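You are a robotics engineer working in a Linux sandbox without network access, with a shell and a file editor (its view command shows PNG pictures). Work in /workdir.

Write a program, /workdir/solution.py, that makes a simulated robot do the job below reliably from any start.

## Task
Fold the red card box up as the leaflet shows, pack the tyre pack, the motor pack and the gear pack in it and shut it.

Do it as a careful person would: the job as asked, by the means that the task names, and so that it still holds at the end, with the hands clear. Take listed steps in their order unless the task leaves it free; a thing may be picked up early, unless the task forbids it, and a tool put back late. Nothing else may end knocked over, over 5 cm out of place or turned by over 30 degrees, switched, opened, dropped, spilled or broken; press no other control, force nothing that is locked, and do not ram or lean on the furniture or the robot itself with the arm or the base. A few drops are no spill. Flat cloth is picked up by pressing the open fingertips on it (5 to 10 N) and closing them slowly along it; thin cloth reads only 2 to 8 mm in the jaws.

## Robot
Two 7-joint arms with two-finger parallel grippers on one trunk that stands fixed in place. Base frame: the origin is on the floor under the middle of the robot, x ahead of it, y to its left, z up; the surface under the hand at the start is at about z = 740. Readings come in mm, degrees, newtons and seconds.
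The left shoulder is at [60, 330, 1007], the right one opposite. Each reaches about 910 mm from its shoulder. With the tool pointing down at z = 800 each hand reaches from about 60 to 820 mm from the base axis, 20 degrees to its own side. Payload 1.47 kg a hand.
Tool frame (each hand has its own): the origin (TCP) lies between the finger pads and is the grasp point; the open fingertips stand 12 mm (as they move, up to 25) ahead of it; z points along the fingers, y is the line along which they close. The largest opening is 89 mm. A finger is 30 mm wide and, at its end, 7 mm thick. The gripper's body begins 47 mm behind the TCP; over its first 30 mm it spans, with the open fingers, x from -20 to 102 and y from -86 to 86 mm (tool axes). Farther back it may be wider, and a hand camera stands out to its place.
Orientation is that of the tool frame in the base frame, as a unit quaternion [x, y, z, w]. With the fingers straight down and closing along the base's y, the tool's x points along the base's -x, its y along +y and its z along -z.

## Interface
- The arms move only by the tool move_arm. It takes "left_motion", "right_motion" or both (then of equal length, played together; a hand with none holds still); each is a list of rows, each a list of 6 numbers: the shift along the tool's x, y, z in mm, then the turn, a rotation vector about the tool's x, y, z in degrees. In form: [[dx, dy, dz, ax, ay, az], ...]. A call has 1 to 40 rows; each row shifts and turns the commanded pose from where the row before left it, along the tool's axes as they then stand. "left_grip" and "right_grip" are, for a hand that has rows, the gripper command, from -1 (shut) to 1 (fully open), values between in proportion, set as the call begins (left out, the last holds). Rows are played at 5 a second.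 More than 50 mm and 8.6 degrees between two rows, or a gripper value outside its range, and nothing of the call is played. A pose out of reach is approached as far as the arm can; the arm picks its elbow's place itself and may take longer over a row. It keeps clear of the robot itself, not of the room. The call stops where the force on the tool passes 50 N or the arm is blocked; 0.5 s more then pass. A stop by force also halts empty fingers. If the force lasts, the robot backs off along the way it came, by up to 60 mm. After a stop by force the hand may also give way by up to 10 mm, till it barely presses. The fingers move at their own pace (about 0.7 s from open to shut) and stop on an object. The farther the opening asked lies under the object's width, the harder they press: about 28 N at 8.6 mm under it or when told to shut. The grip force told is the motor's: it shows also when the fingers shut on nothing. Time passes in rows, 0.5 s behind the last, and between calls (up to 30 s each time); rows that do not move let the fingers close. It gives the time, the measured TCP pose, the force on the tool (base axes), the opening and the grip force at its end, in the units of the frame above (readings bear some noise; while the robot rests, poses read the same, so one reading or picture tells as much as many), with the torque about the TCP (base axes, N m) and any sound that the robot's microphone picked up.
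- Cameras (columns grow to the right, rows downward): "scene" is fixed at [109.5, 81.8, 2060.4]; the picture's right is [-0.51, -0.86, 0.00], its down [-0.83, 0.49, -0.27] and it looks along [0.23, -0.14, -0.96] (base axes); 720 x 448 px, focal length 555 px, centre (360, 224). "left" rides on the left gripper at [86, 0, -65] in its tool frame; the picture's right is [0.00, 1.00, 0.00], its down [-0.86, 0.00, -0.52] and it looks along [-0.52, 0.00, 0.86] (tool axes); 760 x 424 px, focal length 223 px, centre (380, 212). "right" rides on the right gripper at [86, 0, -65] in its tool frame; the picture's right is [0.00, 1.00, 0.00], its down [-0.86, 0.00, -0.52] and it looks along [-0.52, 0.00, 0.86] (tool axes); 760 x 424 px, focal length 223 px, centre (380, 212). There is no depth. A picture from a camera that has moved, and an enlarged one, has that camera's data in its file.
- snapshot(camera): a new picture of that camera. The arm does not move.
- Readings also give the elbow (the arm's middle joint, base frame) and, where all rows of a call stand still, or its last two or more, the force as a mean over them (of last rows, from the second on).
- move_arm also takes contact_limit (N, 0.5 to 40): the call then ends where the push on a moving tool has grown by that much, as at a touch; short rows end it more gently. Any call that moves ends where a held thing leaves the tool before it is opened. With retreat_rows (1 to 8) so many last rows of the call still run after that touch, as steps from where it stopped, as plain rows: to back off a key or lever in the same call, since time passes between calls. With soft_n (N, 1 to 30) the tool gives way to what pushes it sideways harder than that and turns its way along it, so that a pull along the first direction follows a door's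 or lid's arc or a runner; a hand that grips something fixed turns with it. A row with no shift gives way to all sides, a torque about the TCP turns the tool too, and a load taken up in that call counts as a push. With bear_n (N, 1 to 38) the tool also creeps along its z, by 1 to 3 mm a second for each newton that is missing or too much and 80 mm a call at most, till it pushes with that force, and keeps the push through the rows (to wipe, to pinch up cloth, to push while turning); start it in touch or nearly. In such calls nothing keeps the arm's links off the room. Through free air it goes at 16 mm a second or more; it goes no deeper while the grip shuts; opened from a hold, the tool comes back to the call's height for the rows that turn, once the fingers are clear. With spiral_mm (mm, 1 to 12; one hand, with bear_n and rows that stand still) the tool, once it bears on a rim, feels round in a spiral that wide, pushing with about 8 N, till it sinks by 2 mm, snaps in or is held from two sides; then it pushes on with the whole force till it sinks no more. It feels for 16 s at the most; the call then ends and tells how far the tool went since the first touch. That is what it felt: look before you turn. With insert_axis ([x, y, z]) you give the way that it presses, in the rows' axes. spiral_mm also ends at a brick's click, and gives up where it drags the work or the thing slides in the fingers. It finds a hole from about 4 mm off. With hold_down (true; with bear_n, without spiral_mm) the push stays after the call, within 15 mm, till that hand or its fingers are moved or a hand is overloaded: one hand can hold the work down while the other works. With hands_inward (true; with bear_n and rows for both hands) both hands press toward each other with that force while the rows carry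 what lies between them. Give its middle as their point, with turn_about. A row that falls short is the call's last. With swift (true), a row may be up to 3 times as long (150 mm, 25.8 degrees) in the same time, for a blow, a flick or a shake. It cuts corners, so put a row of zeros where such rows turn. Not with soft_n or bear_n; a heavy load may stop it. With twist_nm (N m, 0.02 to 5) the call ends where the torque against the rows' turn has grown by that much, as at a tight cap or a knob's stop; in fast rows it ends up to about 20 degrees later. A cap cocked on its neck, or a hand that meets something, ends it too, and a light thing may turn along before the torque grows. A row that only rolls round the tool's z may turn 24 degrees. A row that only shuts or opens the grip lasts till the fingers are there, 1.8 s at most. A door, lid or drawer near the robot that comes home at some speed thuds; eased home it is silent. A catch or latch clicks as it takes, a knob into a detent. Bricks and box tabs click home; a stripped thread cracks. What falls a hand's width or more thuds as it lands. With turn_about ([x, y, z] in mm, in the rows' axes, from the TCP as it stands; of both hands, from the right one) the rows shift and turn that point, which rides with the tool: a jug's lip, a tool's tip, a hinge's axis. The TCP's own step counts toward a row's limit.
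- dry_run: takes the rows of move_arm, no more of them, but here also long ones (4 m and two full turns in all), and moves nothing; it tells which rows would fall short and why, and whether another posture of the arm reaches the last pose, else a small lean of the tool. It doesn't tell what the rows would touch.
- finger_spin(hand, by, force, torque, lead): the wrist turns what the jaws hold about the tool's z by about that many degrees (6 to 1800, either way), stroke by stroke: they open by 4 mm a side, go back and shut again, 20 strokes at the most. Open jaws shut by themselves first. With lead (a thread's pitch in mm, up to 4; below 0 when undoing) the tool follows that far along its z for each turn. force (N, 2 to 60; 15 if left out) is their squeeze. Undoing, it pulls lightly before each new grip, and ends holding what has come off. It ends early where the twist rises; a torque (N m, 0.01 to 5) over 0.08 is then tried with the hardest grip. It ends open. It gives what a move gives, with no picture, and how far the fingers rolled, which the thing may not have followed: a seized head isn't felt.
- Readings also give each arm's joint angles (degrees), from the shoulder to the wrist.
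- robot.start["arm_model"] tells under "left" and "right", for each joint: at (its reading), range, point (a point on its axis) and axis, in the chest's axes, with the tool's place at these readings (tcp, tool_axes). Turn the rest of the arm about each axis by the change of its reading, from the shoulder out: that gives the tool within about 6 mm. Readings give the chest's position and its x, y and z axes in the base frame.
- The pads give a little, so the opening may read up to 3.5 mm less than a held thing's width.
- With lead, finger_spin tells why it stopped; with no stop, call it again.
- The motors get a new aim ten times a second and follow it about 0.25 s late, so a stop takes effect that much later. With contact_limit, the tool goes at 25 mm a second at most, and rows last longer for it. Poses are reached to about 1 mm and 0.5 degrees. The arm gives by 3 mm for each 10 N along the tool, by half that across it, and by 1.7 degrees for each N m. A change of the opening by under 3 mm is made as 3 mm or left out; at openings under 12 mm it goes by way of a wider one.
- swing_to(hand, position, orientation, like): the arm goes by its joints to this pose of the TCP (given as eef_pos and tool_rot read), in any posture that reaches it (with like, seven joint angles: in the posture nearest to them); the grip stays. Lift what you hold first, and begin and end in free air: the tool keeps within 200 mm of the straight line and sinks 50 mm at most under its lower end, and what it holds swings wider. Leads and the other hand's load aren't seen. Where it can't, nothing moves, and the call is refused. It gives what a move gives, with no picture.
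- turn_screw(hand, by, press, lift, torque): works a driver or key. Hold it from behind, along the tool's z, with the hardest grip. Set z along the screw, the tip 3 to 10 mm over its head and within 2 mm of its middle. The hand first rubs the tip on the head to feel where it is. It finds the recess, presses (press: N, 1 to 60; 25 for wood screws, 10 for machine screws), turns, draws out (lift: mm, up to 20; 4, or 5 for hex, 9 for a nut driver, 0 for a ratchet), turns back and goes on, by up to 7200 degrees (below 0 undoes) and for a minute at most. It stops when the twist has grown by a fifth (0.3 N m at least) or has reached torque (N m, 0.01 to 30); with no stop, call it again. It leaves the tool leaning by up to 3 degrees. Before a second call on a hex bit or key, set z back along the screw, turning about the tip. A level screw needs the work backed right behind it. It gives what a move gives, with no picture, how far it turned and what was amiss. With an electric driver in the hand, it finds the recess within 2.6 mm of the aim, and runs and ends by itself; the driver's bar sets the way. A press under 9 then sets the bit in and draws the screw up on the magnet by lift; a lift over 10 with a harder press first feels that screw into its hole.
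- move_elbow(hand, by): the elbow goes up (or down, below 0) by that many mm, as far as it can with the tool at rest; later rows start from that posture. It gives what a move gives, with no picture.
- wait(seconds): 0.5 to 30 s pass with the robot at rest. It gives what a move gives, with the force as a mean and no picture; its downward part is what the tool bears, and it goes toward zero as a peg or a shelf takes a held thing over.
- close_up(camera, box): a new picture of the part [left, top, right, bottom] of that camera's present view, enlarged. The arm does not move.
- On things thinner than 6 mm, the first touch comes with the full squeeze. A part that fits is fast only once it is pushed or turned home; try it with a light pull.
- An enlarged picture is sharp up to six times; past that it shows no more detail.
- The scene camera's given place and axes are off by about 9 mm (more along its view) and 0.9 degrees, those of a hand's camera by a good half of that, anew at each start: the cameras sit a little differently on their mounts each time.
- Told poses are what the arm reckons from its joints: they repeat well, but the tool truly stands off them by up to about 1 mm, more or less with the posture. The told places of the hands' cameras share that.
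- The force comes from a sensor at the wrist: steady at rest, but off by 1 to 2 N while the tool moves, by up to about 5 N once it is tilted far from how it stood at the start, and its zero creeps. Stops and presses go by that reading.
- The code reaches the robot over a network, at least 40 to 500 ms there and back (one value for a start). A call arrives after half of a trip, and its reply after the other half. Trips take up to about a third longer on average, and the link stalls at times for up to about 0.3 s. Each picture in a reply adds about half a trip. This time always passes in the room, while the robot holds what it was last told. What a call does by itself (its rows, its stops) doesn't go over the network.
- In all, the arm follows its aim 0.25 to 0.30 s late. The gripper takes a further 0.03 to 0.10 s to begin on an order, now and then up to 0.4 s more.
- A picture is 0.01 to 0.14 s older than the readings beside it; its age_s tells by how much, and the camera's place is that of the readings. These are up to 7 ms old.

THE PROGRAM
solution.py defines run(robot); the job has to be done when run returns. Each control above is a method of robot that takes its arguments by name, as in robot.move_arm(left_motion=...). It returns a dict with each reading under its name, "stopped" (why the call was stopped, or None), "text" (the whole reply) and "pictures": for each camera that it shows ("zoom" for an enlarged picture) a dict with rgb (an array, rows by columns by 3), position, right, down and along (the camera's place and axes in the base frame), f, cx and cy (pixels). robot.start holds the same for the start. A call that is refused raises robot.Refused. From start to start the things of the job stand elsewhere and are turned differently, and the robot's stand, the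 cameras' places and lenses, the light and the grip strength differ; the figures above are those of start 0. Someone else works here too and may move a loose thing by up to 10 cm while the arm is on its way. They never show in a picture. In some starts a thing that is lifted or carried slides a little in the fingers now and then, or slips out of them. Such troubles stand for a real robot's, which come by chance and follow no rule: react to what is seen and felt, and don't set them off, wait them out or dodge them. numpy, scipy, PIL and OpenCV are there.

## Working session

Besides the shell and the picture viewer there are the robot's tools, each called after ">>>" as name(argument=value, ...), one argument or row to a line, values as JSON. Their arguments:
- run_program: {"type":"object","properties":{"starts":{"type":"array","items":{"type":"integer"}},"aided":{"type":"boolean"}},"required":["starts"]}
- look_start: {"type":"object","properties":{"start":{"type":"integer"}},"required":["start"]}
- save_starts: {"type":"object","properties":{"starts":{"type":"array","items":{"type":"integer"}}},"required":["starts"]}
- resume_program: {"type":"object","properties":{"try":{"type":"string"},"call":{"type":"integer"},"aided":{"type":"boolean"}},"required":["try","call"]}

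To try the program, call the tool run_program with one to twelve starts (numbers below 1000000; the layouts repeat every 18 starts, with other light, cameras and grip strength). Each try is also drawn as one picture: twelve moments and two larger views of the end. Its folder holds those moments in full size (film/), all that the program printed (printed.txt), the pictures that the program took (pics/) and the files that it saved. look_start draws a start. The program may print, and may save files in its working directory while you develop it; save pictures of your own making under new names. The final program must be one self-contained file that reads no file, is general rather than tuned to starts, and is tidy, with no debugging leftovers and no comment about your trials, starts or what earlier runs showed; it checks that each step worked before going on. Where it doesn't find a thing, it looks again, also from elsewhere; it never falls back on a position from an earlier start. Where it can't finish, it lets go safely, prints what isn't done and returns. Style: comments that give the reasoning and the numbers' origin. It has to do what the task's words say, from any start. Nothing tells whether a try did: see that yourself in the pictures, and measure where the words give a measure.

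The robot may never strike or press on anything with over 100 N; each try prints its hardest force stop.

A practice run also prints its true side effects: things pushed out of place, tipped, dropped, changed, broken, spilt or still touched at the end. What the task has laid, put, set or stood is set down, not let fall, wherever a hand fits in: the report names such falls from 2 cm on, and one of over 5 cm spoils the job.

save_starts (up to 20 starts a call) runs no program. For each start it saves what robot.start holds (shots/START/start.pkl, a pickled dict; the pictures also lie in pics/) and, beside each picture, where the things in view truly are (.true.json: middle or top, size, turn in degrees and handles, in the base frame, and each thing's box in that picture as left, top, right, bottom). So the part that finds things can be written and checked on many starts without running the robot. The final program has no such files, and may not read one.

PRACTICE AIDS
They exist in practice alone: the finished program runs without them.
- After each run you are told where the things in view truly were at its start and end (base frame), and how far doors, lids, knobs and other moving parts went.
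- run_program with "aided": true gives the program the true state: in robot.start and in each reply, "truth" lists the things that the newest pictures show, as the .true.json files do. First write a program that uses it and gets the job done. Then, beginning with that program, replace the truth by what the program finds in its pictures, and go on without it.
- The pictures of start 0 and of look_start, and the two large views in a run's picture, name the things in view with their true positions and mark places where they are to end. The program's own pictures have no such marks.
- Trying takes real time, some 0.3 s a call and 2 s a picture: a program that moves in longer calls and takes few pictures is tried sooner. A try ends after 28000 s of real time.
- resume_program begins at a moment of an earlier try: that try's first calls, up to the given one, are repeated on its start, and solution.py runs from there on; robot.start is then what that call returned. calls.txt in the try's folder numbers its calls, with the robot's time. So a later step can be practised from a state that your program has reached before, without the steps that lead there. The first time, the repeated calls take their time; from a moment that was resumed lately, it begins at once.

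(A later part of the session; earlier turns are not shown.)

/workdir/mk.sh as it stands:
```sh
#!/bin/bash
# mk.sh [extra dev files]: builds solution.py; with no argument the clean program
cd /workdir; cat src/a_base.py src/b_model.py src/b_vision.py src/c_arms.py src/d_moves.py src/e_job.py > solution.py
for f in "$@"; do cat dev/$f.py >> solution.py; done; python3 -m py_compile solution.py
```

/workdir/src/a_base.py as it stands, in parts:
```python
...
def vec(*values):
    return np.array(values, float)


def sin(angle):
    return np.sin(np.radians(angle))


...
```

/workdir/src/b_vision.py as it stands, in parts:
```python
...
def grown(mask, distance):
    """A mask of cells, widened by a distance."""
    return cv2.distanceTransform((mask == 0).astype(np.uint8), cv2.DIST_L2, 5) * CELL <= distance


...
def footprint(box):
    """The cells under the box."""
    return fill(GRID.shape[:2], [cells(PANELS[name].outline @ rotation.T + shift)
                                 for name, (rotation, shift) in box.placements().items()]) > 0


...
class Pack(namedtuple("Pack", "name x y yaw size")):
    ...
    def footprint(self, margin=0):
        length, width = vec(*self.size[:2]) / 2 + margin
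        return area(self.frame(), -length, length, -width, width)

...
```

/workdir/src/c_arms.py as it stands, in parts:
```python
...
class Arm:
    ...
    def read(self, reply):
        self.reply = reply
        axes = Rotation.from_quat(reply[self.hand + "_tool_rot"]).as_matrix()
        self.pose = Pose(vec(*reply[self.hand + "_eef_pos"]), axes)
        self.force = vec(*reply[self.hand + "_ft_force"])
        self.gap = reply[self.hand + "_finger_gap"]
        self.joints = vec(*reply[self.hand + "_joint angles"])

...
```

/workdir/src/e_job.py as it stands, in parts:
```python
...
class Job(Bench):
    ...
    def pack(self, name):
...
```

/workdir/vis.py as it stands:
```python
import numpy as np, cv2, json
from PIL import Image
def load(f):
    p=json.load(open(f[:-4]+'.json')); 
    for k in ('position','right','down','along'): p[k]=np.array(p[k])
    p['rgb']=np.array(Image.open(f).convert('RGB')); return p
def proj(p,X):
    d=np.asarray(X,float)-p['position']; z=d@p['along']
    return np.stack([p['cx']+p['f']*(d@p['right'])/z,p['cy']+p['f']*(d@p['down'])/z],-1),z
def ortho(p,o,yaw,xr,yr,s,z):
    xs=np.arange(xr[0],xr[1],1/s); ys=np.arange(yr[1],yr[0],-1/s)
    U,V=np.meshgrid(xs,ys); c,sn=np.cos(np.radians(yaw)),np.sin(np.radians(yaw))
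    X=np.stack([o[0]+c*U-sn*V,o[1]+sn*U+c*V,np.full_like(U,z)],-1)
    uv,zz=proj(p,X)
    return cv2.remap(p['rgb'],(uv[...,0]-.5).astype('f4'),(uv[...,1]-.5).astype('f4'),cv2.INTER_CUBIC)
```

```bash
cd /workdir && sed -n 1,330p src/e_job.py
```

```text
# ------------------------------------------------------------------- the job

class Bench:
    """The two arms, and all that is known of the table, the box and the packs."""

    def __init__(self, robot):
        self.right, self.left = Arm(robot, "right"), Arm(robot, "left")
        self.arms = {1: self.right, -1: self.left}
        self.box = None
        self.packs = {}      # those still on the table
        self.locked = ()     # panels that can no longer turn

    def overview(self, arm, point, height=320, camera=INWARD, slant=0):
        """A picture from over a point, with the other hand out of the way."""
        arm.rise(CLEAR)
        self.arms[-arm.side].rest()
        arm.hover(Frame(*point[:2], -90, arm.side).view((0, 0, height), camera, slant))
        if arm.gap < 80:
            arm.grip(OPEN)
        return arm.snapshot()

    def survey(self):
        """Find the blank, the packs and the free table. Each camera sees the blank from
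        three headings, which also tells how it sits on its mount."""
        views = []
        for rounds in (((450, 170, 400, 250), (480, 20, 330, INWARD), (490, 60, 280, 70)),
                       ((380, 250, 380, BACK), (540, 150, 380, 130), (350, 0, 330, 220))):
            for arm, (x, y, height, camera) in product(self.arms.values(), rounds):
                views.append(self.overview(arm, (x, -arm.side * y), height, camera))
            box = search_box(views, Box(x=450, y=0), range(0, 360, 4))
            cameras = [arm.camera for arm in self.arms.values()]
            self.box, fitting = fit_box(views, box, PLACE, cameras, (10, 8, 6, 4, 3, 3))
            if fitting > 0.8:
                break
            views = []
        else:
            raise GiveUp("the flat blank was not found")
        self.top, self.bare = map_table(views, self.box)
        for name in PACK_SIZES:
            self.packs[name] = self.pick_out(views, name) or self.search_pack(name)
            self.bare |= self.packs[name].footprint(25) & self.top

    def pick_out(self, views, name):
        """The pack on the table's top on which most views agree, or None."""
        found = [(misfit, pack) for view in views for misfit, pack in see_packs(view, name)
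                 if (pack.footprint() & self.top).any()]

        def support(entry):
            return sum(np.hypot(entry[1].x - other.x, entry[1].y - other.y) < 12
                       for _, other in found) - entry[0]

        return max(found, key=support)[1] if found else None

    def search_pack(self, name):
        """Look for a pack over each part of the table in turn."""
        for (x, y), arm in product(((400, 200), (520, 220), (330, 260), (450, 60)), self.arms.values()):
            pack = self.pick_out([self.overview(arm, (x, -arm.side * y), 300)], name)
            if pack:
                return pack
        raise GiveUp(f"the {name} pack was not found")

    def look(self, arm, choices=None):
        """Measure the box from above. `choices` gives, for the panels just worked on,
        the angles that they may now have."""
        choices = choices or {}
        for tried, arm in enumerate((arm, self.arms[-arm.side], arm)):
            views = [self.overview(arm, self.box.middle(), 320 + 40 * tried)]
            box = self.box
            for turned in ((), range(-40, 41, 4)):    # first where it was, then all over
                if turned:
                    box = search_box(views, self.box, box["yaw"] + np.array(turned))
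                for name, angles in [*choices.items()] * 2:
                    box = search_angle(views, box, name, angles)
                free = {name: 10 if name in choices else 2
                        for name in PANELS if name in box and name not in self.locked}
                box, fitting = fit_box(views, box, {**PLACE, **free})
                if fitting > 0.7:
                    self.box = box
                    self.note_packs(views)
                    return
        raise GiveUp("the box is no longer to be seen as it should be")

    def note_packs(self, views):
        """Keep up with packs that someone has moved."""
        for name in self.packs:
            self.packs[name] = self.pick_out(views, name) or self.packs[name]

    def recheck(self, arm):
        """Measure the box's place again from where the hand now hovers."""
        box, fitting = fit_box([arm.snapshot()], self.box, PLACE)
        if fitting < 0.45 or norm(box.middle() - self.box.middle()) > 10:
            raise Failed("the box is not where it was")
        self.box = box

    def let_go(self, first):
        """Take both hands up off the work."""
        for arm in (first, self.arms[-first.side]):
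            if 1.5 < arm.gap < 20:
                let_go_card(arm)
            arm.rise(CLEAR)

    def attempt(self, name, arm, act, choices, done, tries=3):
        """Do a step, look at what came of it, and do it again if it fell short."""
        for _ in range(tries):
            try:
                act()
            except Failed as reason:
                print(f"{name}: {reason}")
            self.let_go(arm)
            self.look(arm, choices)
            if done():
                return
        raise GiveUp(f"{name} did not work")

    # ---- room to work

    def blocked(self):
        return self.top & ~self.bare

    def work_area(self, box, far=285):
        """Where the card and the fingers may come while the box lies there."""
        return area(box.frame(), -170, 170, -230, far)

    def choose_spot(self, nearest, support, far, reachable=lambda box: True):
        """A place for the box, square to the robot, with the table under the part of it
        from y = `support` back, and nothing standing near it up to y = `far`."""
        def cost(box):
            loose = area(box.frame(), -130, 130, support, 250) & ~self.top
            return (5 * np.sum(loose | self.work_area(box, far) & self.blocked())
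                    + np.hypot(box["x"] - 380, box["y"]))

        spots = [Box(x=x, y=y, yaw=-90) for x, y in product(range(nearest, 520, 6), range(-120, 121, 12))]
        return next(filter(reachable, sorted(spots, key=cost)))

    def clear_away(self, zone):
        """Set the packs that lie in a zone aside, each at the nearest free place."""
        for name in self.packs:
            for _ in range(4):
                if not (self.packs[name].footprint(3) & zone).any():
                    break
                try:
                    self.set_aside(name, zone)
                except Failed as reason:
                    print(f"setting the {name} pack aside: {reason}")
            else:
                raise GiveUp(f"the {name} pack could not be moved out of the way")

    def other_packs(self, name):
        return np.any([np.zeros_like(self.top)] + [pack.footprint() for other, pack in
                                                   self.packs.items() if other != name], 0)

    def set_aside(self, name, zone):
        pack = self.packs[name]
        zone = zone | self.reserved | footprint(self.box)
        standing = self.blocked() | self.other_packs(name)
        goals = []
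        for yaw in (0, 90):    # its length along the base's x or y
            body, reach = (Pack(name, *GRID[25, 25, :2], yaw, vec(*pack.size) + extra).footprint(5)[:51, :51]
                           for extra in ((0, 0, 0), (60, 10, 0)))
            taken = cv2.dilate((zone | ~self.top).astype(np.uint8), body.astype(np.uint8))
            taken |= cv2.dilate(standing.astype(np.uint8), reach.astype(np.uint8))
            goals += [pack._replace(x=x, y=y, yaw=yaw) for x, y, _ in GRID[::2, ::2][taken[::2, ::2] == 0]]
        goals.sort(key=lambda goal: np.hypot(goal.x - pack.x, goal.y - pack.y)
                   + 0.3 * abs(wrap(goal.yaw - pack.yaw, 180)))
        for goal in goals:
            choice = self.choose_hand(pack, goal)
            if choice:
                self.carry(*choice, name, goal)
                return
        raise GiveUp(f"there is no free place for the {name} pack")

    # ---- carrying packs

    @staticmethod
    def pack_grip(pack, camera, bottom=0):
        """The pose that holds a pack by its ends, the pads 13 mm down on it."""
        return pack.frame().pose((0, 0, bottom + pack.size[2] - 13), camera,
                                 at=fingertip(pack.size[0]))

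    def choose_hand(self, pack, goal):
        """The arm, and its camera's heading in the pack's frame, that best take the
        pack to its goal by a turn of 90 degrees at most; None if neither can."""
        goal = goal._replace(yaw=pack.yaw + wrap(goal.yaw - pack.yaw, 180))
        options = []
        for arm, camera in product(self.arms.values(), (BACK, FRONT)):
            postures = [arm.chain.posture(self.pack_grip(place, camera, height))
                        for place, height in product((pack, goal), (0, CLEAR))]
            margin = min(margin for margin, _ in postures)
            if margin > 10 and np.ptp([joints[6] for _, joints in postures]) < 170:
                options.append((margin - 0.02 * arm.side * (pack.y + goal.y), arm.side, camera))
        if not options:
            return None
        _, side, camera = max(options)
        return self.arms[side], camera

    def take(self, arm, camera, name):
        """Look at the pack from close by and take it by its ends."""
        self.arms[-arm.side].rest()
        pack = self.packs[name]
        arm.hover(self.pack_grip(pack, camera))
        arm.grip(OPEN)
        seen = self.pick_out([arm.snapshot()], name)
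        self.packs[name] = seen or self.search_pack(name)
        if not seen or np.hypot(seen.x - pack.x, seen.y - pack.y) > 20:
            raise Failed("it is not where it was")
        pack = seen._replace(yaw=pack.yaw + wrap(seen.yaw - pack.yaw, 180))
        length = pack.size[0]
        arm.move(self.pack_grip(pack, camera, 25), gap=length + 20, still=2)
        touched = arm.touch(25, 4)
        if not touched:
            arm.grip(length - 10)
        if touched or abs(arm.gap - length + 1.5) > 4:
            arm.grip(length + 20)
            raise Failed("the fingers missed it")
        return pack

    def carry(self, arm, camera, name, goal, via=(), floor=0):
        """Carry a pack to its goal, low over the table, and set it down by touch."""
        pack = self.take(arm, camera, name)
        yaw = pack.yaw + wrap(goal.yaw - pack.yaw, 180)
        stops = [(pack.x, pack.y), *via, (goal.x, goal.y)]
        way = []
        for start, end in zip(stops, stops[1:]):
            height = self.carrying_height(name, start, end)
            way.append(self.pack_grip(pack._replace(x=start[0], y=start[1]), camera, height))
            pack = pack._replace(x=end[0], y=end[1], yaw=yaw)
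            way.append(self.pack_grip(pack, camera, height))
        way.append(self.pack_grip(pack, camera, floor + 8))
        try:
            arm.move(way, step=25)
            held = abs(arm.gap - pack.size[0] + 1.5) < 4
        finally:
            arm.touch(arm.aim.position[2] - self.pack_grip(pack, camera, floor - 4).position[2], 3)
            arm.grip(pack.size[0] + 6)
            arm.rise(CLEAR)
        if not held:
            self.packs[name] = self.search_pack(name)
            raise Failed("it slipped out of the fingers")
        self.packs[name] = pack

    def carrying_height(self, name, start, end):
        """Just over what stands on this stretch: walls are 44 mm high, packs and the tray 24."""
        line = np.zeros(self.top.shape, np.uint8)
        cv2.line(line, *(tuple(np.round(cells(vec(*p, 0))).astype(int).tolist()) for p in (start, end)), 1)
        stretch = grown(line, 50)
        if "right side" in self.box or "left side" in self.box:
            if (stretch & footprint(self.box)).any():
                return 48
        return 32 if (stretch & (self.blocked() | self.other_packs(name))).any() else 12


class Job(Bench):
    """The leaflet's steps."""

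    def pin(self, arm, frame, point, camera, lean, force=25):
        """Hold the card down on the table with the shut fingertips."""
        pose = frame.pose((*point, CARD + 10), camera, lean)
        arm.hover(pose)
        arm.move(pose, gap=0, still=2)
        arm.press(force, 16)

    # ---- step 2: the sides

    def side_edge(self, side, camera):
        return Edge(self.box.frame(side), (HALF_X, 0), 0, WALL, camera)

    def fold_side(self, side, worker, camera=FRONT, holder_camera=FRONT):
        name = SIDE_NAME[side] + " side"

        def act():
            self.clear_away(area(self.box.frame(side), 0, 170, -70, 70))
            worker.hover(self.side_edge(side, camera).start())
            # In line with the push, so that the blank does not turn.
            self.pin(self.arms[-worker.side], self.box.frame(side), (-30, 0), holder_camera, (-25, 0), 30)
            self.recheck(worker)
            edge = self.side_edge(side, camera)
            if self.box[name] < 35:
                lift_edge(worker, edge)
            overbend(worker, edge, 157, 15)

        # The floor's corners push the ears outward a little as the side goes over.
        choices = {name: range(0, 111, 10), **{f"{SIDE_NAME[side]} {end} ear": range(0, -41, -10)
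                                               for end in ("front", "back")}}
        self.attempt(f"folding the {name}", worker, act, choices, lambda: self.box[name] > 75)

    def fold_first_side(self):
        """A flat blank cannot be gripped, so one side is folded where the blank lies:
        the one that the hands reach best and that has bare table beside it."""
        options = []
        for side, worker, camera, other in product(SIDE_NAME, self.arms.values(), *[(FRONT, BACK)] * 2):
            frame, edge = self.box.frame(side), self.side_edge(side, camera)
            holding = frame.pose((-30, 0, CARD), other, (-25, 0))
            margin = min(worker.margin(edge.start(), edge.pose(-30, CLEAR)),
                         self.arms[-worker.side].margin(holding, holding.moved(CLEAR * UP)))
            lacking = np.sum(area(frame, 60, 150, -25, 25) & ~self.bare)
            own_side = -worker.side * frame.axes[1, 0]    # else the arms would cross
            options.append((margin + 30 * own_side - lacking, side, worker.side, camera, other))
        _, side, hand, camera, other = max(options)
        self.fold_side(side, self.arms[hand], camera, other)
        return side

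    def sliding_way(self, goal):
        """The box's states on a way to the goal that bends toward the robot as far as
        it must to keep the card off whatever stands on the table."""
        start, turned = self.box, wrap(goal["yaw"] - self.box["yaw"])
        count = 4 + int(abs(turned) / 8)
        ways = []
        for bend in range(0, 81, 10):
            states = []
            for part in np.linspace(0, 1, count + 1):
                yaw = start["yaw"] + part * turned
                middle = start.middle() + part * (goal.middle() - start.middle())
                x, y, _ = middle - 48 * heading(yaw + 90) - bend * sin(180 * part) ** 0.5 * X
                states.append(start.changed({"x": x, "y": y, "yaw": yaw}))
            covered = [footprint(state) for state in states]
            ways.append((np.sum(grown(np.any(covered[1:], 0), 10) & self.blocked()) + bend / 10,
                         bend, states, grown(np.any(covered, 0), 12)))
        return min(ways)[2:]

    def slide_to(self, goal, sides):
        """Slide and turn the box to a place by a raised side wall, in several grips if
        one wrist cannot turn that far."""
        for _ in range(6):
            if (norm(goal.middle() - self.box.middle()) < 12
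                    and abs(wrap(goal["yaw"] - self.box["yaw"])) < 4):
                return
            self.clear_away(self.sliding_way(goal)[1])
            states, options = self.sliding_way(goal)[0], []
            for arm, side, camera in product(self.arms.values(), sides, (FRONT, BACK)):
                poses = [wall_grip(state, side, 0, camera) for state in states]
```

```bash
cd /workdir && sed -n 330,660p src/e_job.py
```

```text
                poses = [wall_grip(state, side, 0, camera) for state in states]
                postures = [arm.chain.posture(pose) for pose in [poses[0].moved(CLEAR * UP)] + poses]
                count = 0
                while (count < len(postures) and postures[count][0] > 12
                       and abs(postures[count][1][6] - postures[max(count - 1, 0)][1][6]) < 90):
                    count += 1
                options.append((count - 1, -arm.side * poses[-1].position[1], arm.side, side, camera))
            count, _, hand, side, camera = max(options)
            if count < 2:
                break
            arm = self.arms[hand]

            def act():
                self.take_wall(arm, side, 0, camera)
                arm.move([wall_grip(state, side, 0, camera) for state in states[1:count]], step=15, angle=5)
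                self.box = states[count - 1]

            self.attempt("sliding the box", arm, act, {}, lambda: True)
        raise GiveUp("the box could not be brought in front of the robot")

    def take_wall(self, arm, side, lean, camera=FRONT):
        self.arms[-arm.side].rest()
        arm.hover(wall_grip(self.box, side, lean, camera).drawn_back(45))
        self.recheck(arm)
        pinch_card(arm, wall_grip(self.box, side, lean, camera), 30)

    # ---- steps 3 and 6: the ears

    def fold_ear(self, side, end):
        """Take the ear between the pads and twist it round its crease."""
        worker, holder = self.arms[side], self.arms[-side]
        name = f"{SIDE_NAME[side]} {'front' if end < 0 else 'back'} ear"
        held = []

        def grip(angle):
            return ear_grip(self.box.frame(side), end, self.box[SIDE_NAME[side] + " side"], angle)

        def act():
            self.clear_away(self.work_area(self.box))
            start = self.box[name]
            worker.hover(grip(start))
            self.pin(holder, self.box.frame(-side), (30, 20 if end < 0 else -15),
                     BACK if end < 0 else FRONT, (15, -25 * end))
            self.recheck(worker)
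            pinch_card(worker, grip(start), 36)
            worker.move([grip(angle) for angle in np.linspace(start, 145, 22)[1:]])
            worker.wait(SET_TIME)
            worker.move([grip(angle) for angle in np.linspace(145, 85, 9)[1:]])
            # Seen from above, a folded ear is red on red; the jaws tell that it came along.
            if worker.gap > 1.5:
                held.append(name)
                self.box[name] = 86

        self.attempt(f"folding the {name}", worker, act, {}, lambda: held)

    # ---- steps 4 and 5: the front wall

    def start_front(self):
        """Tip the box onto its front crease: 45 degrees leave the front panels standing
        off the table by about 18, enough for a finger to go under them."""
        def act():
            self.clear_away(self.work_area(self.box))
            self.take_wall(self.right, 1, 20)
            self.right.move([wall_grip(self.box.changed({"floor": -a}), 1, 20, lift=min(2, a / 10))
                             for a in range(5, 46, 5)])
            self.right.wait(3)
            self.right.move([wall_grip(self.box.changed({"floor": -a}), 1, 20, lift=min(2, a / 10))
                             for a in range(42, -1, -6)])

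        self.attempt("starting the front wall", self.right, act, {"front": range(0, 41, 5)},
                     lambda: self.box["front"] > 11)

    def fold_front(self):
        def act():
            self.clear_away(self.work_area(self.box))
            self.right.hover(front_pose(self.box.frame(), -150, 90, 70, -1, 30))
            self.pin(self.left, self.box.frame(-1), (30, 20), BACK, (15, 25))
            self.recheck(self.right)
            if self.box["front"] < 40:
                raise_front(self.right, self.box.frame())
            roll_front(self.right, self.box.frame())
            self.box.update(front=89, top=80, inner=99)

        choices = {"front": range(89, 0, -10), "top": (80, 60, 40, 20, 0), "inner": (99, 70, 40, 20, 0)}
        self.attempt("locking the front wall", self.right, act, choices, lambda: self.box["front"] > 80)
        self.box.update(front=89, top=80, inner=99)
        self.locked = ("front", "top", "inner")

    # ---- step 7: the back wall

    def tipped(self, goal, tilt, part):
        """The box at a tilt, that part of the way to the goal."""
        moved = {key: self.box[key] + part * wrap(goal[key] - self.box[key], 3600 if key != "yaw" else 360)
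                 for key in PLACE}
        return self.box.changed({**moved, "floor": tilt})

    def tip_onto_lid(self, spot):
        """Stand the box on its back crease, which bends it against the table. It sinks
        back to about 43 degrees and stays so, the lid flat and free to work on."""
        def act():
            self.clear_away(self.work_area(spot) | self.work_area(self.box))
            start = self.box["floor"]
            self.take_wall(self.right, 1, -35)
            self.right.move([wall_grip(self.tipped(spot, a, min(1, (a - start) / 40)), 1, -35, lift=1)
                             for a in np.linspace(start, 88, 18)[1:]], step=15, angle=6)
            self.right.wait(SET_TIME)
            self.right.move([wall_grip(self.tipped(spot, a, 1), 1, -35, lift=1) for a in range(80, 47, -8)])
            self.box = self.tipped(spot, 43, 1)

        self.attempt("folding the back wall", self.right, act, {"floor": range(0, 61, 5)},
                     lambda: self.box["floor"] > 30)

    def tip_onto_floor(self, spot):
        def act():
            self.clear_away(self.work_area(spot) | self.work_area(self.box))
            start = self.box["floor"]
            self.take_wall(self.right, 1, -30)
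            self.right.move([wall_grip(self.tipped(spot, start * (1 - part), part), 1, -30, lift=part < 1)
                             for part in np.linspace(0, 1, 9)[1:]], step=15)
            self.box = self.tipped(spot, 0, 1).changed({"back": max(start, self.box["back"])})

        self.attempt("standing the box on its floor", self.right, act,
                     {"floor": range(0, 61, 10), "back": range(0, 61, 5)}, lambda: self.box["floor"] < 5)
        self.box["floor"] = 0
        self.locked += ("floor",)

    # ---- step 8: the flap and the wings

    @staticmethod
    def flap_edge(box):
        return Edge(box.frame(), (20, FLAP_Y), 90, 32.5, INWARD)

    def fold_flap(self):
        """The flap is only stood up, and springs back to about 50 degrees: its spring
        against the front wall is what will keep the lid shut. It comes before the
        wings, over which the holding hand has to lie."""
        def act():
            self.right.hover(self.flap_edge(self.box).start())
            self.pin(self.left, self.box.frame(-1), (0, 135), FRONT, (42, -10), 35)
            self.recheck(self.right)
            lift_edge(self.right, self.flap_edge(self.box))

        self.attempt("folding the flap", self.right, act,
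                     {"flap": range(0, 91, 10), "floor": range(0, 61, 5)}, lambda: self.box["flap"] > 35)

    def fold_wing(self, side):
        """To a little over square, so that the wing passes inside the side wall."""
        name, worker = SIDE_NAME[side] + " wing", self.arms[side]

        def edge():
            return Edge(self.box.frame(side), (WING_X, 171), 0, 32.5, BACK)

        def act():
            self.clear_away(self.work_area(self.box))
            worker.hover(edge().start())
            self.pin(self.arms[-side], self.box.frame(-side), (30, 165), BACK, (25, 0), 35)
            self.recheck(worker)
            if self.box[name] < 35:
                lift_edge(worker, edge())
            overbend(worker, edge(), 165, 10)

        self.attempt(f"folding the {name}", worker, act,
                     {name: range(0, 121, 10), "floor": range(0, 61, 5)}, lambda: self.box[name] > 88)

    # ---- packing

    # Side by side with their lengths from front to back: 11 mm or more between them,
    # and room left for the wings (14 mm) and the flap (25 mm).
    SLOTS = {"tyre": 42, "motor": -6, "gear": -48}

    def is_packed(self, view, name):
        """Whether the pack's colour shows over at least a fifth of its place in the box."""
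        length, width, height = PACK_SIZES[name]
        x = self.SLOTS[name] + vec(-width, width, width, -width) / 2
        y = 2 + vec(-length, -length, length, length) / 2
        corners = self.box.frame().point(np.column_stack([x, y, np.full(4, CARD + height)]))
        return pack_colour(view, name)[fill(view.shape, [view.project(corners)]) > 0].mean() > 0.2

    def pack(self, name):
        for _ in range(4):
            pack, frame = self.packs[name], self.box.frame()
            x, y, _ = frame.point((self.SLOTS[name], 2, 0))
            goal = pack._replace(x=x, y=y, yaw=self.box["yaw"] + 90)
            # In from the side, far enough out for the hand's camera to pass the raised lid.
            across, along, _ = frame.local(vec(pack.x, pack.y, TABLE))
            out = np.sign(across)
            via = [(out * min(max(abs(across), 200), 215), 2, 0), (out * 145, 2, 0)]
            choice = self.choose_hand(pack, goal)
            if not choice:
                break
            try:
                self.carry(*choice, name, goal, frame.point(via)[:, :2], CARD)
            except Failed as reason:
                print(f"packing the {name} pack: {reason}")
            self.let_go(choice[0])
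            self.look(choice[0])
            if self.is_packed(choice[0].snapshot(), name):
                del self.packs[name]
                return
        raise GiveUp(f"the {name} pack could not be put in")

    # ---- step 9: the lid

    def bring_lid_over(self):
        """The left hand pushes the back wall up and the lid over from behind, while the
        right one keeps the box down by its front wall."""
        frame, edge = self.box.frame(-1), fingertip() - 15 * X

        def behind(wall):
            return frame.pose(Box(back=wall).outside("lid", 35, FLAP_Y + 1) - 20 * UP, BACK, at=edge)

        def on_lid(lid, lean):
            point = Box(back=90, lid=lid).outside("lid", 35, LID_Y + 85)
            return frame.pose(point, BACK, (0, lean), edge)

        start = behind(self.box["back"]).moved(20 * frame.axes[:, 1])
        self.left.hover(start)
        wall = self.box.frame().pose((30, -63, 56), BACK, (0, -24))
        self.right.hover(wall)
        self.recheck(self.right)
        self.right.move(wall, gap=0, still=2)
        self.right.press(12, 16)
        self.left.move(start, gap=0)
        self.left.move([behind(wall) for wall in np.linspace(self.box["back"], 85, 8)], step=12)
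        self.left.move([on_lid(lid, lean) for lid, lean in ((10, 0), (25, 8), (40, 16), (50, 22), (58, 25))],
                       step=12, still=2)
        self.right.rise(75)
        self.right.move(self.right.aim.moved(frame.axes @ vec(0, -40, 50)))

    def tuck_flap(self):
        """The right hand's front finger bends the flap in behind the front wall while
        its rear finger brings the lid down; the left hand stands behind the box."""
        frame, gap = self.box.frame(), 24

        def on_flap(lid, flap):
            point = Box(back=90, lid=lid, flap=flap).outside("flap", 25, FLAP_Y + 18)
            return frame.pose(point, INWARD, (0, -43), fingertip(gap, -1))

        def on_lid(lid, lean):
            point = Box(back=90, lid=lid).outside("lid", 25, LID_Y + 98)
            return frame.pose(point, INWARD, (0, -lean), fingertip(gap, 1))

        def fence(y, z):
            return self.box.frame(-1).pose((-25, y, z), BACK, at=fingertip(70) - 15 * X)

        self.right.swing(on_flap(58, 51).moved(50 * UP))
        self.right.move(on_flap(58, 51).moved(20 * UP), gap=gap, still=2)
        self.right.move(on_flap(59, 51), step=10)
        self.left.move([self.left.aim.moved(frame.axes @ vec(0, 30, 80)), fence(95, 110), fence(85, 38)], gap=70)
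        self.left.move(fence(62, 38), step=5)
        offset = np.zeros(3)
        for lid, flap in ((62, 60), (64, 72), (66, 84), (68, 94), (70, 102), (73, 103), (75, 103), (77, 102)):
            pose = on_flap(lid, flap)
            self.right.move(pose.moved(offset), step=6, still=2)
            if lid < 72:    # make up for the arm's give under the springs' 4 to 5 N
                offset += 0.7 * (pose.position - self.right.pose.position)
        self.right.move([on_lid(78, 33), on_lid(80, 23)], step=6, angle=4)
        self.left.move([fence(85, 38), fence(100, 150)])
        self.left.rest()
        self.right.move([on_lid(lid, lean) for lid, lean in ((83, 13), (86, 3), (89, 0), (92, 0))],
                        step=4, angle=4, still=2)
        self.right.wait(SET_TIME)

    def shut_lid(self):
        def act():
            self.bring_lid_over()
            self.tuck_flap()
            self.box.update(back=88, lid=90, flap=90)

        self.attempt("shutting the lid", self.right, act,
                     {"lid": range(90, -1, -10), "back": range(88, 30, -10)},
                     lambda: self.box["back"] + self.box["lid"] > 172, tries=1)

    # ---- all of it

    def steps(self):
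        """The steps in their order, each as (what it does, the call)."""
        yield "find the blank and the packs", self.prepare
        yield "fold the sides", self.fold_sides
        for side, word in SIDE_NAME.items():
            yield f"fold the {word} front ear", lambda side=side: self.fold_ear(side, -1)
        yield "start the front wall", self.start_front
        yield "lock the front wall", self.fold_front
        for side, word in SIDE_NAME.items():
            yield f"fold the {word} back ear", lambda side=side: self.fold_ear(side, 1)
        yield "fold the back wall", lambda: self.tip_onto_lid(self.lid_spot)
        yield "fold the flap", self.fold_flap
        for side, word in SIDE_NAME.items():
            yield f"fold the {word} wing", lambda side=side: self.fold_wing(side)
        yield "stand the box up", lambda: self.tip_onto_floor(self.spot)
        for name in PACK_SIZES:
            yield f"put the {name} pack in", lambda name=name: self.pack(name)
        yield "shut the lid", self.shut_lid

    def prepare(self):
        self.survey()
        # Nearer than 356 mm, the wrist that rolls the front wall meets the robot's body.
        self.spot = self.choose_spot(356, -125, 268)
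        self.lid_spot = self.choose_spot(
            310, -50, 320, lambda box: self.right.margin(self.flap_edge(box).pose(60, CLEAR)) > 15)
        self.reserved = (self.work_area(self.spot) | self.work_area(self.lid_spot)
                         | self.sliding_way(self.spot)[1])
        self.clear_away(self.reserved)

    def fold_sides(self):
        side = self.fold_first_side()
        self.slide_to(self.spot, [side])
        self.fold_side(-side, self.arms[-side])


def run(robot):
    job = Job(robot)
    steps = list(job.steps())
    try:
        while steps:
            steps[0][1]()
            steps.pop(0)
    except (GiveUp, Failed, robot.Refused) as reason:
        print(f"Stopped: {reason}. Not done: {', '.join(name for name, _ in steps)}.")
    for arm in job.arms.values():
        try:
            job.let_go(arm)
            arm.rest()
        except (Failed, robot.Refused) as reason:
            print(f"The {arm.hand} hand could not be parked: {reason}")
```

```bash
cd /workdir && cat dev/debug.py dev/off.py dev/t7.py; ls runs | tail -20; cat mont.py
```

```text
# ======================= development only
import time as _time, sys as _sys, traceback as _tb
np.set_printoptions(precision=1, suppress=True, linewidth=200)
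_T = {}; _N = [0]; _run = run
_NAMES = {'front wall':'front','wall top':'top','inner wall':'inner','back wall':'back','lid flap':'flap','left lid wing':'left wing','right lid wing':'right wing'}
def _short(n): return ''.join(w[0].upper() if w in ('left','right') else w[:2] if ' ' in n else w[:4] for w in n.split())
class _Spy:
    def __init__(s, r): s._r = r; s.start = r.start; s.Refused = r.Refused; s._note(r.start)
    def _note(s, r):
        for t in r.get('truth') or []:
            n = t['name'].replace('red card box ', ''); _T[_NAMES.get(n, n)] = t; t['call'] = _N[0]
        if r.get('heard'): _log('    heard', r['heard'])
        if r.get('stopped') and 'contact' not in r['stopped'] and 'grown' not in r['stopped']: _log('    stop', r['stopped'][:90])
        s.t = r.get('time', getattr(s, 't', 0))
    def __getattr__(s, k):
        def f(**kw):
            _N[0] += 1; r = getattr(s._r, k)(**kw); s._note(r); return r
        return f
_LOG = []
def _log(*a):
    _LOG.append('[%d] ' % _N[0] + ' '.join(str(x) for x in a))
def _cmp(box, full=True):
    o = '%.0f %.0f %.0f' % (box['x'], box['y'], box['yaw']); t = _T.get('red card box')
    if t:
        c = Frame(*t['centre'][:2], t['yaw']).point((0, HALF_Y * (cos(t['tilt']) - 1), 0))
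        o += ' err %s' % vec(box['x'] - c[0], box['y'] - c[1], wrap(box['yaw'] - t['yaw']))
    if full:
        for n in PANELS:
            tv = t['tilt'] if n == 'floor' and t else _T.get(n, {}).get('now')
            if tv is not None and n == 'back': tv -= t['tilt']
            if n in box or (tv and abs(tv) > 3): o += ' %s=%.0f' % (_short(n), box[n]) + ('' if tv is None or abs(tv - box[n]) < 2.5 else '(%.0f)' % tv)
    return o
def _wrap(cls, name, after=None, before=None):
    f = getattr(cls, name) if cls else globals()[name]
    def g(*a, **k):
        if before: before(*a, **k)
        r = f(*a, **k)
        if after: after(r, *a, **k)
        return r
    if cls: setattr(cls, name, g)
    else: globals()[name] = g
_Q = [0]
_wrap(None, 'fit_box', lambda r, *a, **k: _Q.__setitem__(0, r[1]) or (r[1] < .7 and _log('    poor fit %.2f' % r[1], _cmp(r[0], False))))
_wrap(Bench, 'look', lambda r, s, *a: _log('  look q%.2f' % _Q[0], _cmp(s.box)))
_wrap(Bench, 'recheck', lambda r, s, *a: _log('  recheck q%.2f' % _Q[0], _cmp(s.box, False)))
_wrap(Bench, 'attempt', before=lambda s, n, *a, **k: _log('*', n))
_wrap(Bench, 'survey', lambda r, s: _log('survey', _cmp(s.box), [(n, round(p.x), round(p.y)) for n, p in s.packs.items()]))
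_wrap(Bench, 'choose_spot', lambda r, *a: _log('spot', dict(r)))
def _pk(r, s, arm, cam, name):
    t = _T.get(name + ' pack'); _log('  took', name, arm.hand, 'gap', arm.gap, vec(r.x, r.y, r.yaw), 'err', t and vec(r.x - t['centre'][0], r.y - t['centre'][1], wrap(r.yaw - t['yaw'], 180)))
_wrap(Bench, 'take', _pk)
def _cr(r, s, arm, cam, name, goal, *a):
    t = _T.get(name + ' pack'); _log('  put', name, vec(goal.x, goal.y, goal.yaw), 'true', t and (t['centre'], t['yaw'], t['tilt']))
_wrap(Bench, 'carry', _cr)
_wrap(Arm, 'press', lambda r, s, *a: _log('  press', s.hand, s.force, 'z', round(s.pose.position[2] - TABLE, 1)))
_print = print
def print(*a): _log('!!', *a); _print(*a)
def run(robot):
    spy = _Spy(robot)
    try: _run(spy)
    except Exception: _log(_tb.format_exc()); _print(_tb.format_exc()[-600:])
    _log('end t=%.0f' % spy.t); open('log.txt', 'w').write('\n'.join(_LOG) + '\n')
import sys,glob,json,time,re; sys.path.insert(0,'/workdir')
from vis import load
from PIL import Image
def boot(*parts):
    g={}
    exec(compile(''.join(open(f'/workdir/src/{p}.py').read() for p in parts),'src','exec'),g); return g
def truth(s):
    T={}
    for c in ('scene','left','right'):
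        for t in json.load(open(f'/workdir/shots/{s%18}/pics/000_{c}.true.json'))['things']: T[t['name']]=t
    return T
from off import *
import pickle
globals().update(boot('a_base','b_model','b_vision','c_arms','d_moves','e_job'))
np.set_printoptions(precision=0,suppress=True,linewidth=200)
ims=[]
for s in range(12):
    class R: start=pickle.load(open(f'shots/{s}/start.pkl','rb'))
    J=Job(R); F=iter([f for f in sorted(glob.glob(f'runs/036_start{s}/pics/*.png')) if '/000_' not in f]); o=[]
    J.overview=lambda arm,*a: View(load(next(F)),arm.camera)
    def carry(arm,cam,name,goal): o.append('%s:%s%.0f'%(name[0],arm.hand[0],np.hypot(goal.x-J.packs[name].x,goal.y-J.packs[name].y))); J.packs[name]=goal
    J.carry=carry; J.fold_side=lambda side,w,c,h: o.append(('side',side,w.hand,c,h)); t=time.time()
    J.prepare(); J.fold_first_side()
    print(s,list(J.spot.values())[:2],list(J.lid_spot.values())[:2],o,'%.1f'%(time.time()-t))
    im=np.dstack([J.top*90+footprint(J.box)*100,J.bare*100+J.reserved*60,J.other_packs('')*255]).astype('u1'); ims.append(im[::-1,::-1])
Image.fromarray(np.vstack([np.hstack(ims[i:i+4]) for i in (0,4,8)])).save('pics/a.png')
028_start5
029_start5
030_start5
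031_start5
032_start5
033_start5
034_start5
035_start2
036_start0
036_start1
036_start10
036_start11
036_start2
036_start3
036_start4
036_start5
036_start6
036_start7
036_start8
036_start9
import sys
from PIL import Image, ImageDraw
def mont(files,out,cols=2,scale=1.0,label=True):
    ims=[Image.open(f).convert('RGB') for f in files]
    ims=[i.resize((int(i.width*scale),int(i.height*scale)),Image.LANCZOS) for i in ims]
    w=max(i.width for i in ims);h=max(i.height for i in ims)
    rows=(len(ims)+cols-1)//cols
    W=Image.new('RGB',(w*cols,h*rows))
    for k,i in enumerate(ims):
        if label: ImageDraw.Draw(i).text((3,3),files[k].split('/')[-1][:-4],fill=(255,255,0),stroke_width=1,stroke_fill=(0,0,0))
        W.paste(i,((k%cols)*w,(k//cols)*h))
    W.save(out)
if __name__=='__main__':
    mont(sys.argv[4:],sys.argv[1],int(sys.argv[2]),float(sys.argv[3]))
```

```bash
cd /workdir && python3 - <<'E'
import re
p='src/e_job.py'; s=open(p).read()
s=s.replace('''        return self.top & ~self.bare
''','''        """The cells on which something stands; the table's rim never looks quite bare."""
        return ~grown(~self.top, 14) & ~self.bare
''')
s=s.replace("if not (self.packs[name].footprint(3) & zone).any():","if not (self.packs[name].footprint() & zone).any():")
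s=s.replace("vec(*pack.size) + extra).footprint(5)[:51, :51]\n                           for extra in ((0, 0, 0), (60, 10, 0)))","vec(*pack.size) + extra).footprint()[:51, :51]\n                           for extra in ((24, 24, 0), (70, 20, 0)))")
s=s.replace("bend * sin(180 * part) ** 0.5 * X","bend * abs(sin(180 * part)) ** 0.5 * X")
open(p,'w').write(s)
E
./mk.sh debug; python3 dev/t7.py
```

```text
0 [416, 0] [370, 0] ['m:l34', 'g:l44', ('side', 1, 'right', 90, 90)] 2.8
1 [416, 0] [370, 0] ['g:l75', ('side', 1, 'right', 90, 90)] 2.5
2 [380, 0] [334, 24] ['t:r32', 'g:r17', ('side', 1, 'right', 90, 90)] 2.0
3 [464, 0] [388, -36] ['t:r77', 'g:l38', ('side', 1, 'right', 90, 90)] 3.6
4 [368, -12] [316, -12] ['t:r356', ('side', 1, 'right', 270, 270)] 2.5
5 [416, 0] [370, 0] ['t:r18', ('side', 1, 'right', 90, 90)] 2.1
6 [416, 0] [370, 0] ['t:r29', ('side', 1, 'right', 90, 90)] 2.4
7 [416, 0] [370, 0] ['t:r68', ('side', 1, 'right', 270, 90)] 2.5
8 [464, 0] [388, -36] ['t:r7', 'm:l14', ('side', 1, 'right', 90, 90)] 4.6
9 [380, 0] [340, 0] ['m:r59', 'g:l40', ('side', 1, 'right', 90, 270)] 2.6
10 [380, 0] [352, 0] ['t:r52', ('side', 1, 'right', 270, 90)] 2.2
11 [416, 0] [370, 0] ['t:r109', ('side', 1, 'right', 90, 90)] 2.2
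```

>>> run_program(
  starts=[5],
  aided=true,
)

```text
start 5: the program ran to its end; ended at 322 s after 149 calls; force stops 0; side effects: none; picture: runs/037_start5/film.png
truly, at the start (base frame, mm): red card box middle [422.0, 102.0, 741.0], turned -90.0 degrees; tyre pack middle [435.0, -186.0, 751.0], turned -72.0 degrees; red card box inside top [424.0, 102.0, 743.0], turned -90.0 degrees; motor pack middle [506.0, 319.0, 752.0], turned 82.0 degrees; gear pack middle [587.0, 300.0, 750.0], turned -127.0 degrees; red card box right side middle [421.0, -5.0, 741.0], turned to 0.0 degrees (shut 90.0, open 0.0); red card box right back ear middle [503.0, -5.0, 741.0], turned to 0.0 degrees (shut 90.0, open 0.0); red card box right front ear middle [337.0, -4.0, 741.0], turned to -0.0 degrees (shut 90.0, open 0.0); red card box right lid wing middle [583.0, 4.0, 741.0], turned to 0.0 degrees (shut 90.0, open 0.0); red card box back wall middle [504.0, 102.0, 741.0], turned to -0.0 degrees (shut 90.0, open 0.0); red card box front wall middle [340.0, 103.0, 741.0], turned to -0.0 degrees (shut 90.0, open 0.0); red card box lid middle [581.0, 101.0, 741.0], turned to -0.0 degrees (shut 90.0, open 0.0); scrap tray middle [520.0, 450.0, 751.0], turned -93.0 degrees; red card box wall top middle [316.0, 103.0, 741.0], turned to -0.0 degrees (shut 90.0, open 0.0); red thumb nut middle [540.0, 587.0, 791.0], turned -90.0 degrees; red card box inner wall middle [292.0, 103.0, 741.0], turned to -0.0 degrees (shut 90.0, open 0.0)
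truly, at the end (base frame, mm): red card box middle [431.0, 201.0, 741.0], turned -94.0 degrees; tyre pack middle [437.0, -207.0, 751.0], turned -1.0 degrees; red card box inside top [433.0, 201.0, 743.0], turned -94.0 degrees; motor pack middle [511.0, 347.0, 752.0], turned 81.0 degrees; gear pack middle [590.0, 333.0, 750.0], turned -125.0 degrees; red card box left front ear middle [356.0, 314.0, 742.0], turned to -0.0 degrees (shut 90.0, open 0.0); red card box left side middle [439.0, 308.0, 742.0], turned to 0.4 degrees (shut 90.0, open 0.0); red card box wall top middle [325.0, 209.0, 742.0], turned to -0.0 degrees (shut 90.0, open 0.0); red card box front wall middle [349.0, 207.0, 742.0], turned to 0.1 degrees (shut 90.0, open 0.0); red card box inner wall middle [302.0, 210.0, 742.0], turned to -0.0 degrees (shut 90.0, open 0.0); scrap tray middle [520.0, 450.0, 751.0], turned -93.0 degrees; red card box left back ear middle [520.0, 301.0, 742.0], turned to 0.1 degrees (shut 90.0, open 0.0); red thumb nut middle [540.0, 587.0, 791.0], turned -90.0 degrees; red card box back wall middle [513.0, 195.0, 742.0], turned to 0.0 degrees (shut 90.0, open 0.0); red card box left lid wing middle [600.0, 285.0, 742.0], turned to 0.1 degrees (shut 90.0, open 0.0); red card box right front ear middle [340.0, 100.0, 742.0], turned to 0.0 degrees (shut 90.0, open 0.0)
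truly, parts that move: red card box right side turns from 90 (shut) to 0 (open) degrees: 0 at the start, 0 to 0.1 on the way, 0 at the end; red card box right back ear turns from 90 (shut) to 0 (open) degrees: 0 at the start, 0 to 0.2 on the way, 0.2 at the end; red card box right front ear turns from 90 (shut) to 0 (open) degrees: -0 at the start, -0 to -0 on the way, 0 at the end; red card box right lid wing turns from 90 (shut) to 0 (open) degrees: 0 at the start, 0 to 0 on the way, 0 at the end; red card box back wall turns from 90 (shut) to 0 (open) degrees: -0 at the start, -0 to 0.1 on the way, 0 at the end; red card box front wall turns from 90 (shut) to 0 (open) degrees: -0 at the start, -0 to 0.1 on the way, 0.1 at the end; red card box lid turns from 90 (shut) to 0 (open) degrees: -0 at the start, -0.1 to -0 on the way, -0 at the end; red card box wall top turns from 90 (shut) to 0 (open) degrees: -0 at the start, -0 to -0 on the way, -0 at the end
folding the right side: the panel's edge slid off the pad
folding the right side: the panel's edge slid off the pad
folding the right side: the panel's edge slid off the pad
Stopped: folding the right side did not work. Not done: fold the sides, fold the right front ear, fold the left front ear, start the front wall, lock the front wall, fold the right back ear, fold the left back ear, fold the back wall, fold the flap, fold the right wing, fold the left wing, stand the box up, put the tyre pack in, put the motor pack in, put the gear pack in, shut the lid.
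```

```bash
cd /workdir && cat runs/037_start5/log.txt; sed -n 14,50p runs/037_start5/calls.txt | cut -c1-260; grep -n "def lift" -A32 dev/steps.py dev/lib1.py | cut -c1-220
```

```text
[14] survey 421 102 270 err [-0.6  0.2 -0.4] [('tyre', 433, -190), ('motor', 505, 320), ('gear', 587, 300)]
[14] spot {'x': 416, 'y': 0, 'yaw': -90}
[14] spot {'x': 370, 'y': 0, 'yaw': -90}
[21]   took tyre right gap 55.2 [ 433.7 -186.1  108.8] err [-1.3 -0.1  0.8]
[23]     stop stopped in row 6 (right hand): the force on the tool changed by as much as was asked; the 
[25]   put tyre [ 436. -208.    0.] true ([437.0, -207.0, 751.0], -1.0, 0)
[25] * folding the right side
[29]     stop stopped in row 6 (left hand): the force on the tool changed by as much as was asked; the c
[33]   press left [-0.2 -1.9 24.6] z 25.3
[34]   recheck q0.89 423 104 269 err [-0.3 -0.6  0.4]
[36]     stop stopped in row 5 (right hand): the force on the tool changed by as much as was asked; the 
[60] !! folding the right side: the panel's edge slid off the pad
[66]     poor fit 0.43 423 97 268 err [ -1.4 -39.2  -0. ]
[66]   look q0.98 424 136 268 err [-0.2  0.   0.2] Rsi=31(0) Rfrea=-9(0) Rbaea=-6(0)
[70]     stop stopped in row 6 (left hand): the force on the tool changed by as much as was asked; the c
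[74]   press left [ 1.1 -2.9 23.8] z 25.4
[75]     poor fit 0.64 424 137 268 err [-0.6 -0.8  0.1]
[75]   recheck q0.64 424 137 268 err [-0.6 -0.8  0.1]
[77]     stop stopped in row 4 (right hand): the force on the tool changed by as much as was asked; the 
[101] !! folding the right side: the panel's edge slid off the pad
[107]     poor fit 0.43 424 130 267 err [ -2.3 -39.3  -0.2]
[107]   look q0.98 426 169 267 err [-0.3 -0.1  0.1] Rsi=31(0) Rfrea=-8(0) Rbaea=-4(0)
[111]     stop stopped in row 7 (left hand): the force on the tool changed by as much as was asked; the c
[115]   press left [-1.8 -1.7 26.2] z 25.4
[116]     poor fit 0.63 427 170 267 err [-1.1 -0.7 -0. ]
[116]   recheck q0.63 427 170 267 err [-1.1 -0.7 -0. ]
[118]     stop stopped in row 4 (right hand): the force on the tool changed by as much as was asked; the 
[142] !! folding the right side: the panel's edge slid off the pad
[148]     poor fit 0.43 428 162 265 err [ -3.3 -39.2  -0.7]
[148]   look q0.98 431 201 266 err [-0.3 -0.1 -0.3] Rsi=31(0) Rfrea=-9(0) Rbaea=-6(0)
[148] !! Stopped: folding the right side did not work. Not done: fold the sides, fold the right front ear, fold the left front ear, start the front wall, lock the front wall, fold the right back ear, fold the left back ear, fold the back wall, fold the flap, fold the right wing, fold the left wing, stand the box up, put the tyre pack in, put the motor pack in, put the gear pack in, shut the lid.
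[149] end t=322
14 32.3 s snapshot
15 39.0 s swing_to
16 42.2 s swing_to
17 43.9 s move_arm
18 44.4 s snapshot
19 46.8 s move_arm
20 50.4 s move_arm
21 52.5 s move_arm
22 55.9 s move_arm
23 57.9 s move_arm
24 59.9 s move_arm
25 62.1 s move_arm
26 65.4 s swing_to
27 68.5 s swing_to
28 71.4 s move_arm
29 73.6 s move_arm
30 75.6 s move_arm
31 77.1 s move_arm
32 78.8 s move_arm
33 80.3 s move_arm
34 80.8 s snapshot
35 82.9 s move_arm
36 84.7 s move_arm
37 86.1 s move_arm
38 88.0 s move_arm
39 89.6 s move_arm
40 91.2 s move_arm
41 92.8 s move_arm
42 96.3 s move_arm
43 98.8 s move_arm
44 100.5 s move_arm
45 102.1 s move_arm
46 104.0 s move_arm
47 105.8 s move_arm
48 107.5 s move_arm
49 109.5 s move_arm
50 113.1 s move_arm
dev/steps.py:194:def lift_off(b,h):
dev/steps.py-195-    b.shift(h,(0,0,130),check=False); b.sync(h)
dev/steps.py-196-def onto_floor(b,h,a0,dy):
dev/steps.py-197-    Q=lambda *a,**k: wallgrip(b,h,*a,**k)
dev/steps.py-198-    b.travel(h,Q(a0,out=120)); b.go(h,Q(a0),grip=30,still=1); b.show(h,'straddle',j=True)
dev/steps.py-199-    b.go(h,Q(a0),grip=0,still=2); b.show(h,'grip')
dev/steps.py-200-    b.go(h,[Q(a0*(1-t),up=1*(t<1),dy=dy*t) for t in np.linspace(0,1,9)[1:]],step=15,still=1); b.show(h,'down',j=True)
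dev/steps.py-201-    b.go(h,b.cmd[h],grip=25,still=2); b.go(h,Q(0,out=90,dy=dy)); b.show(h,'free'); b.boxtruth()
```

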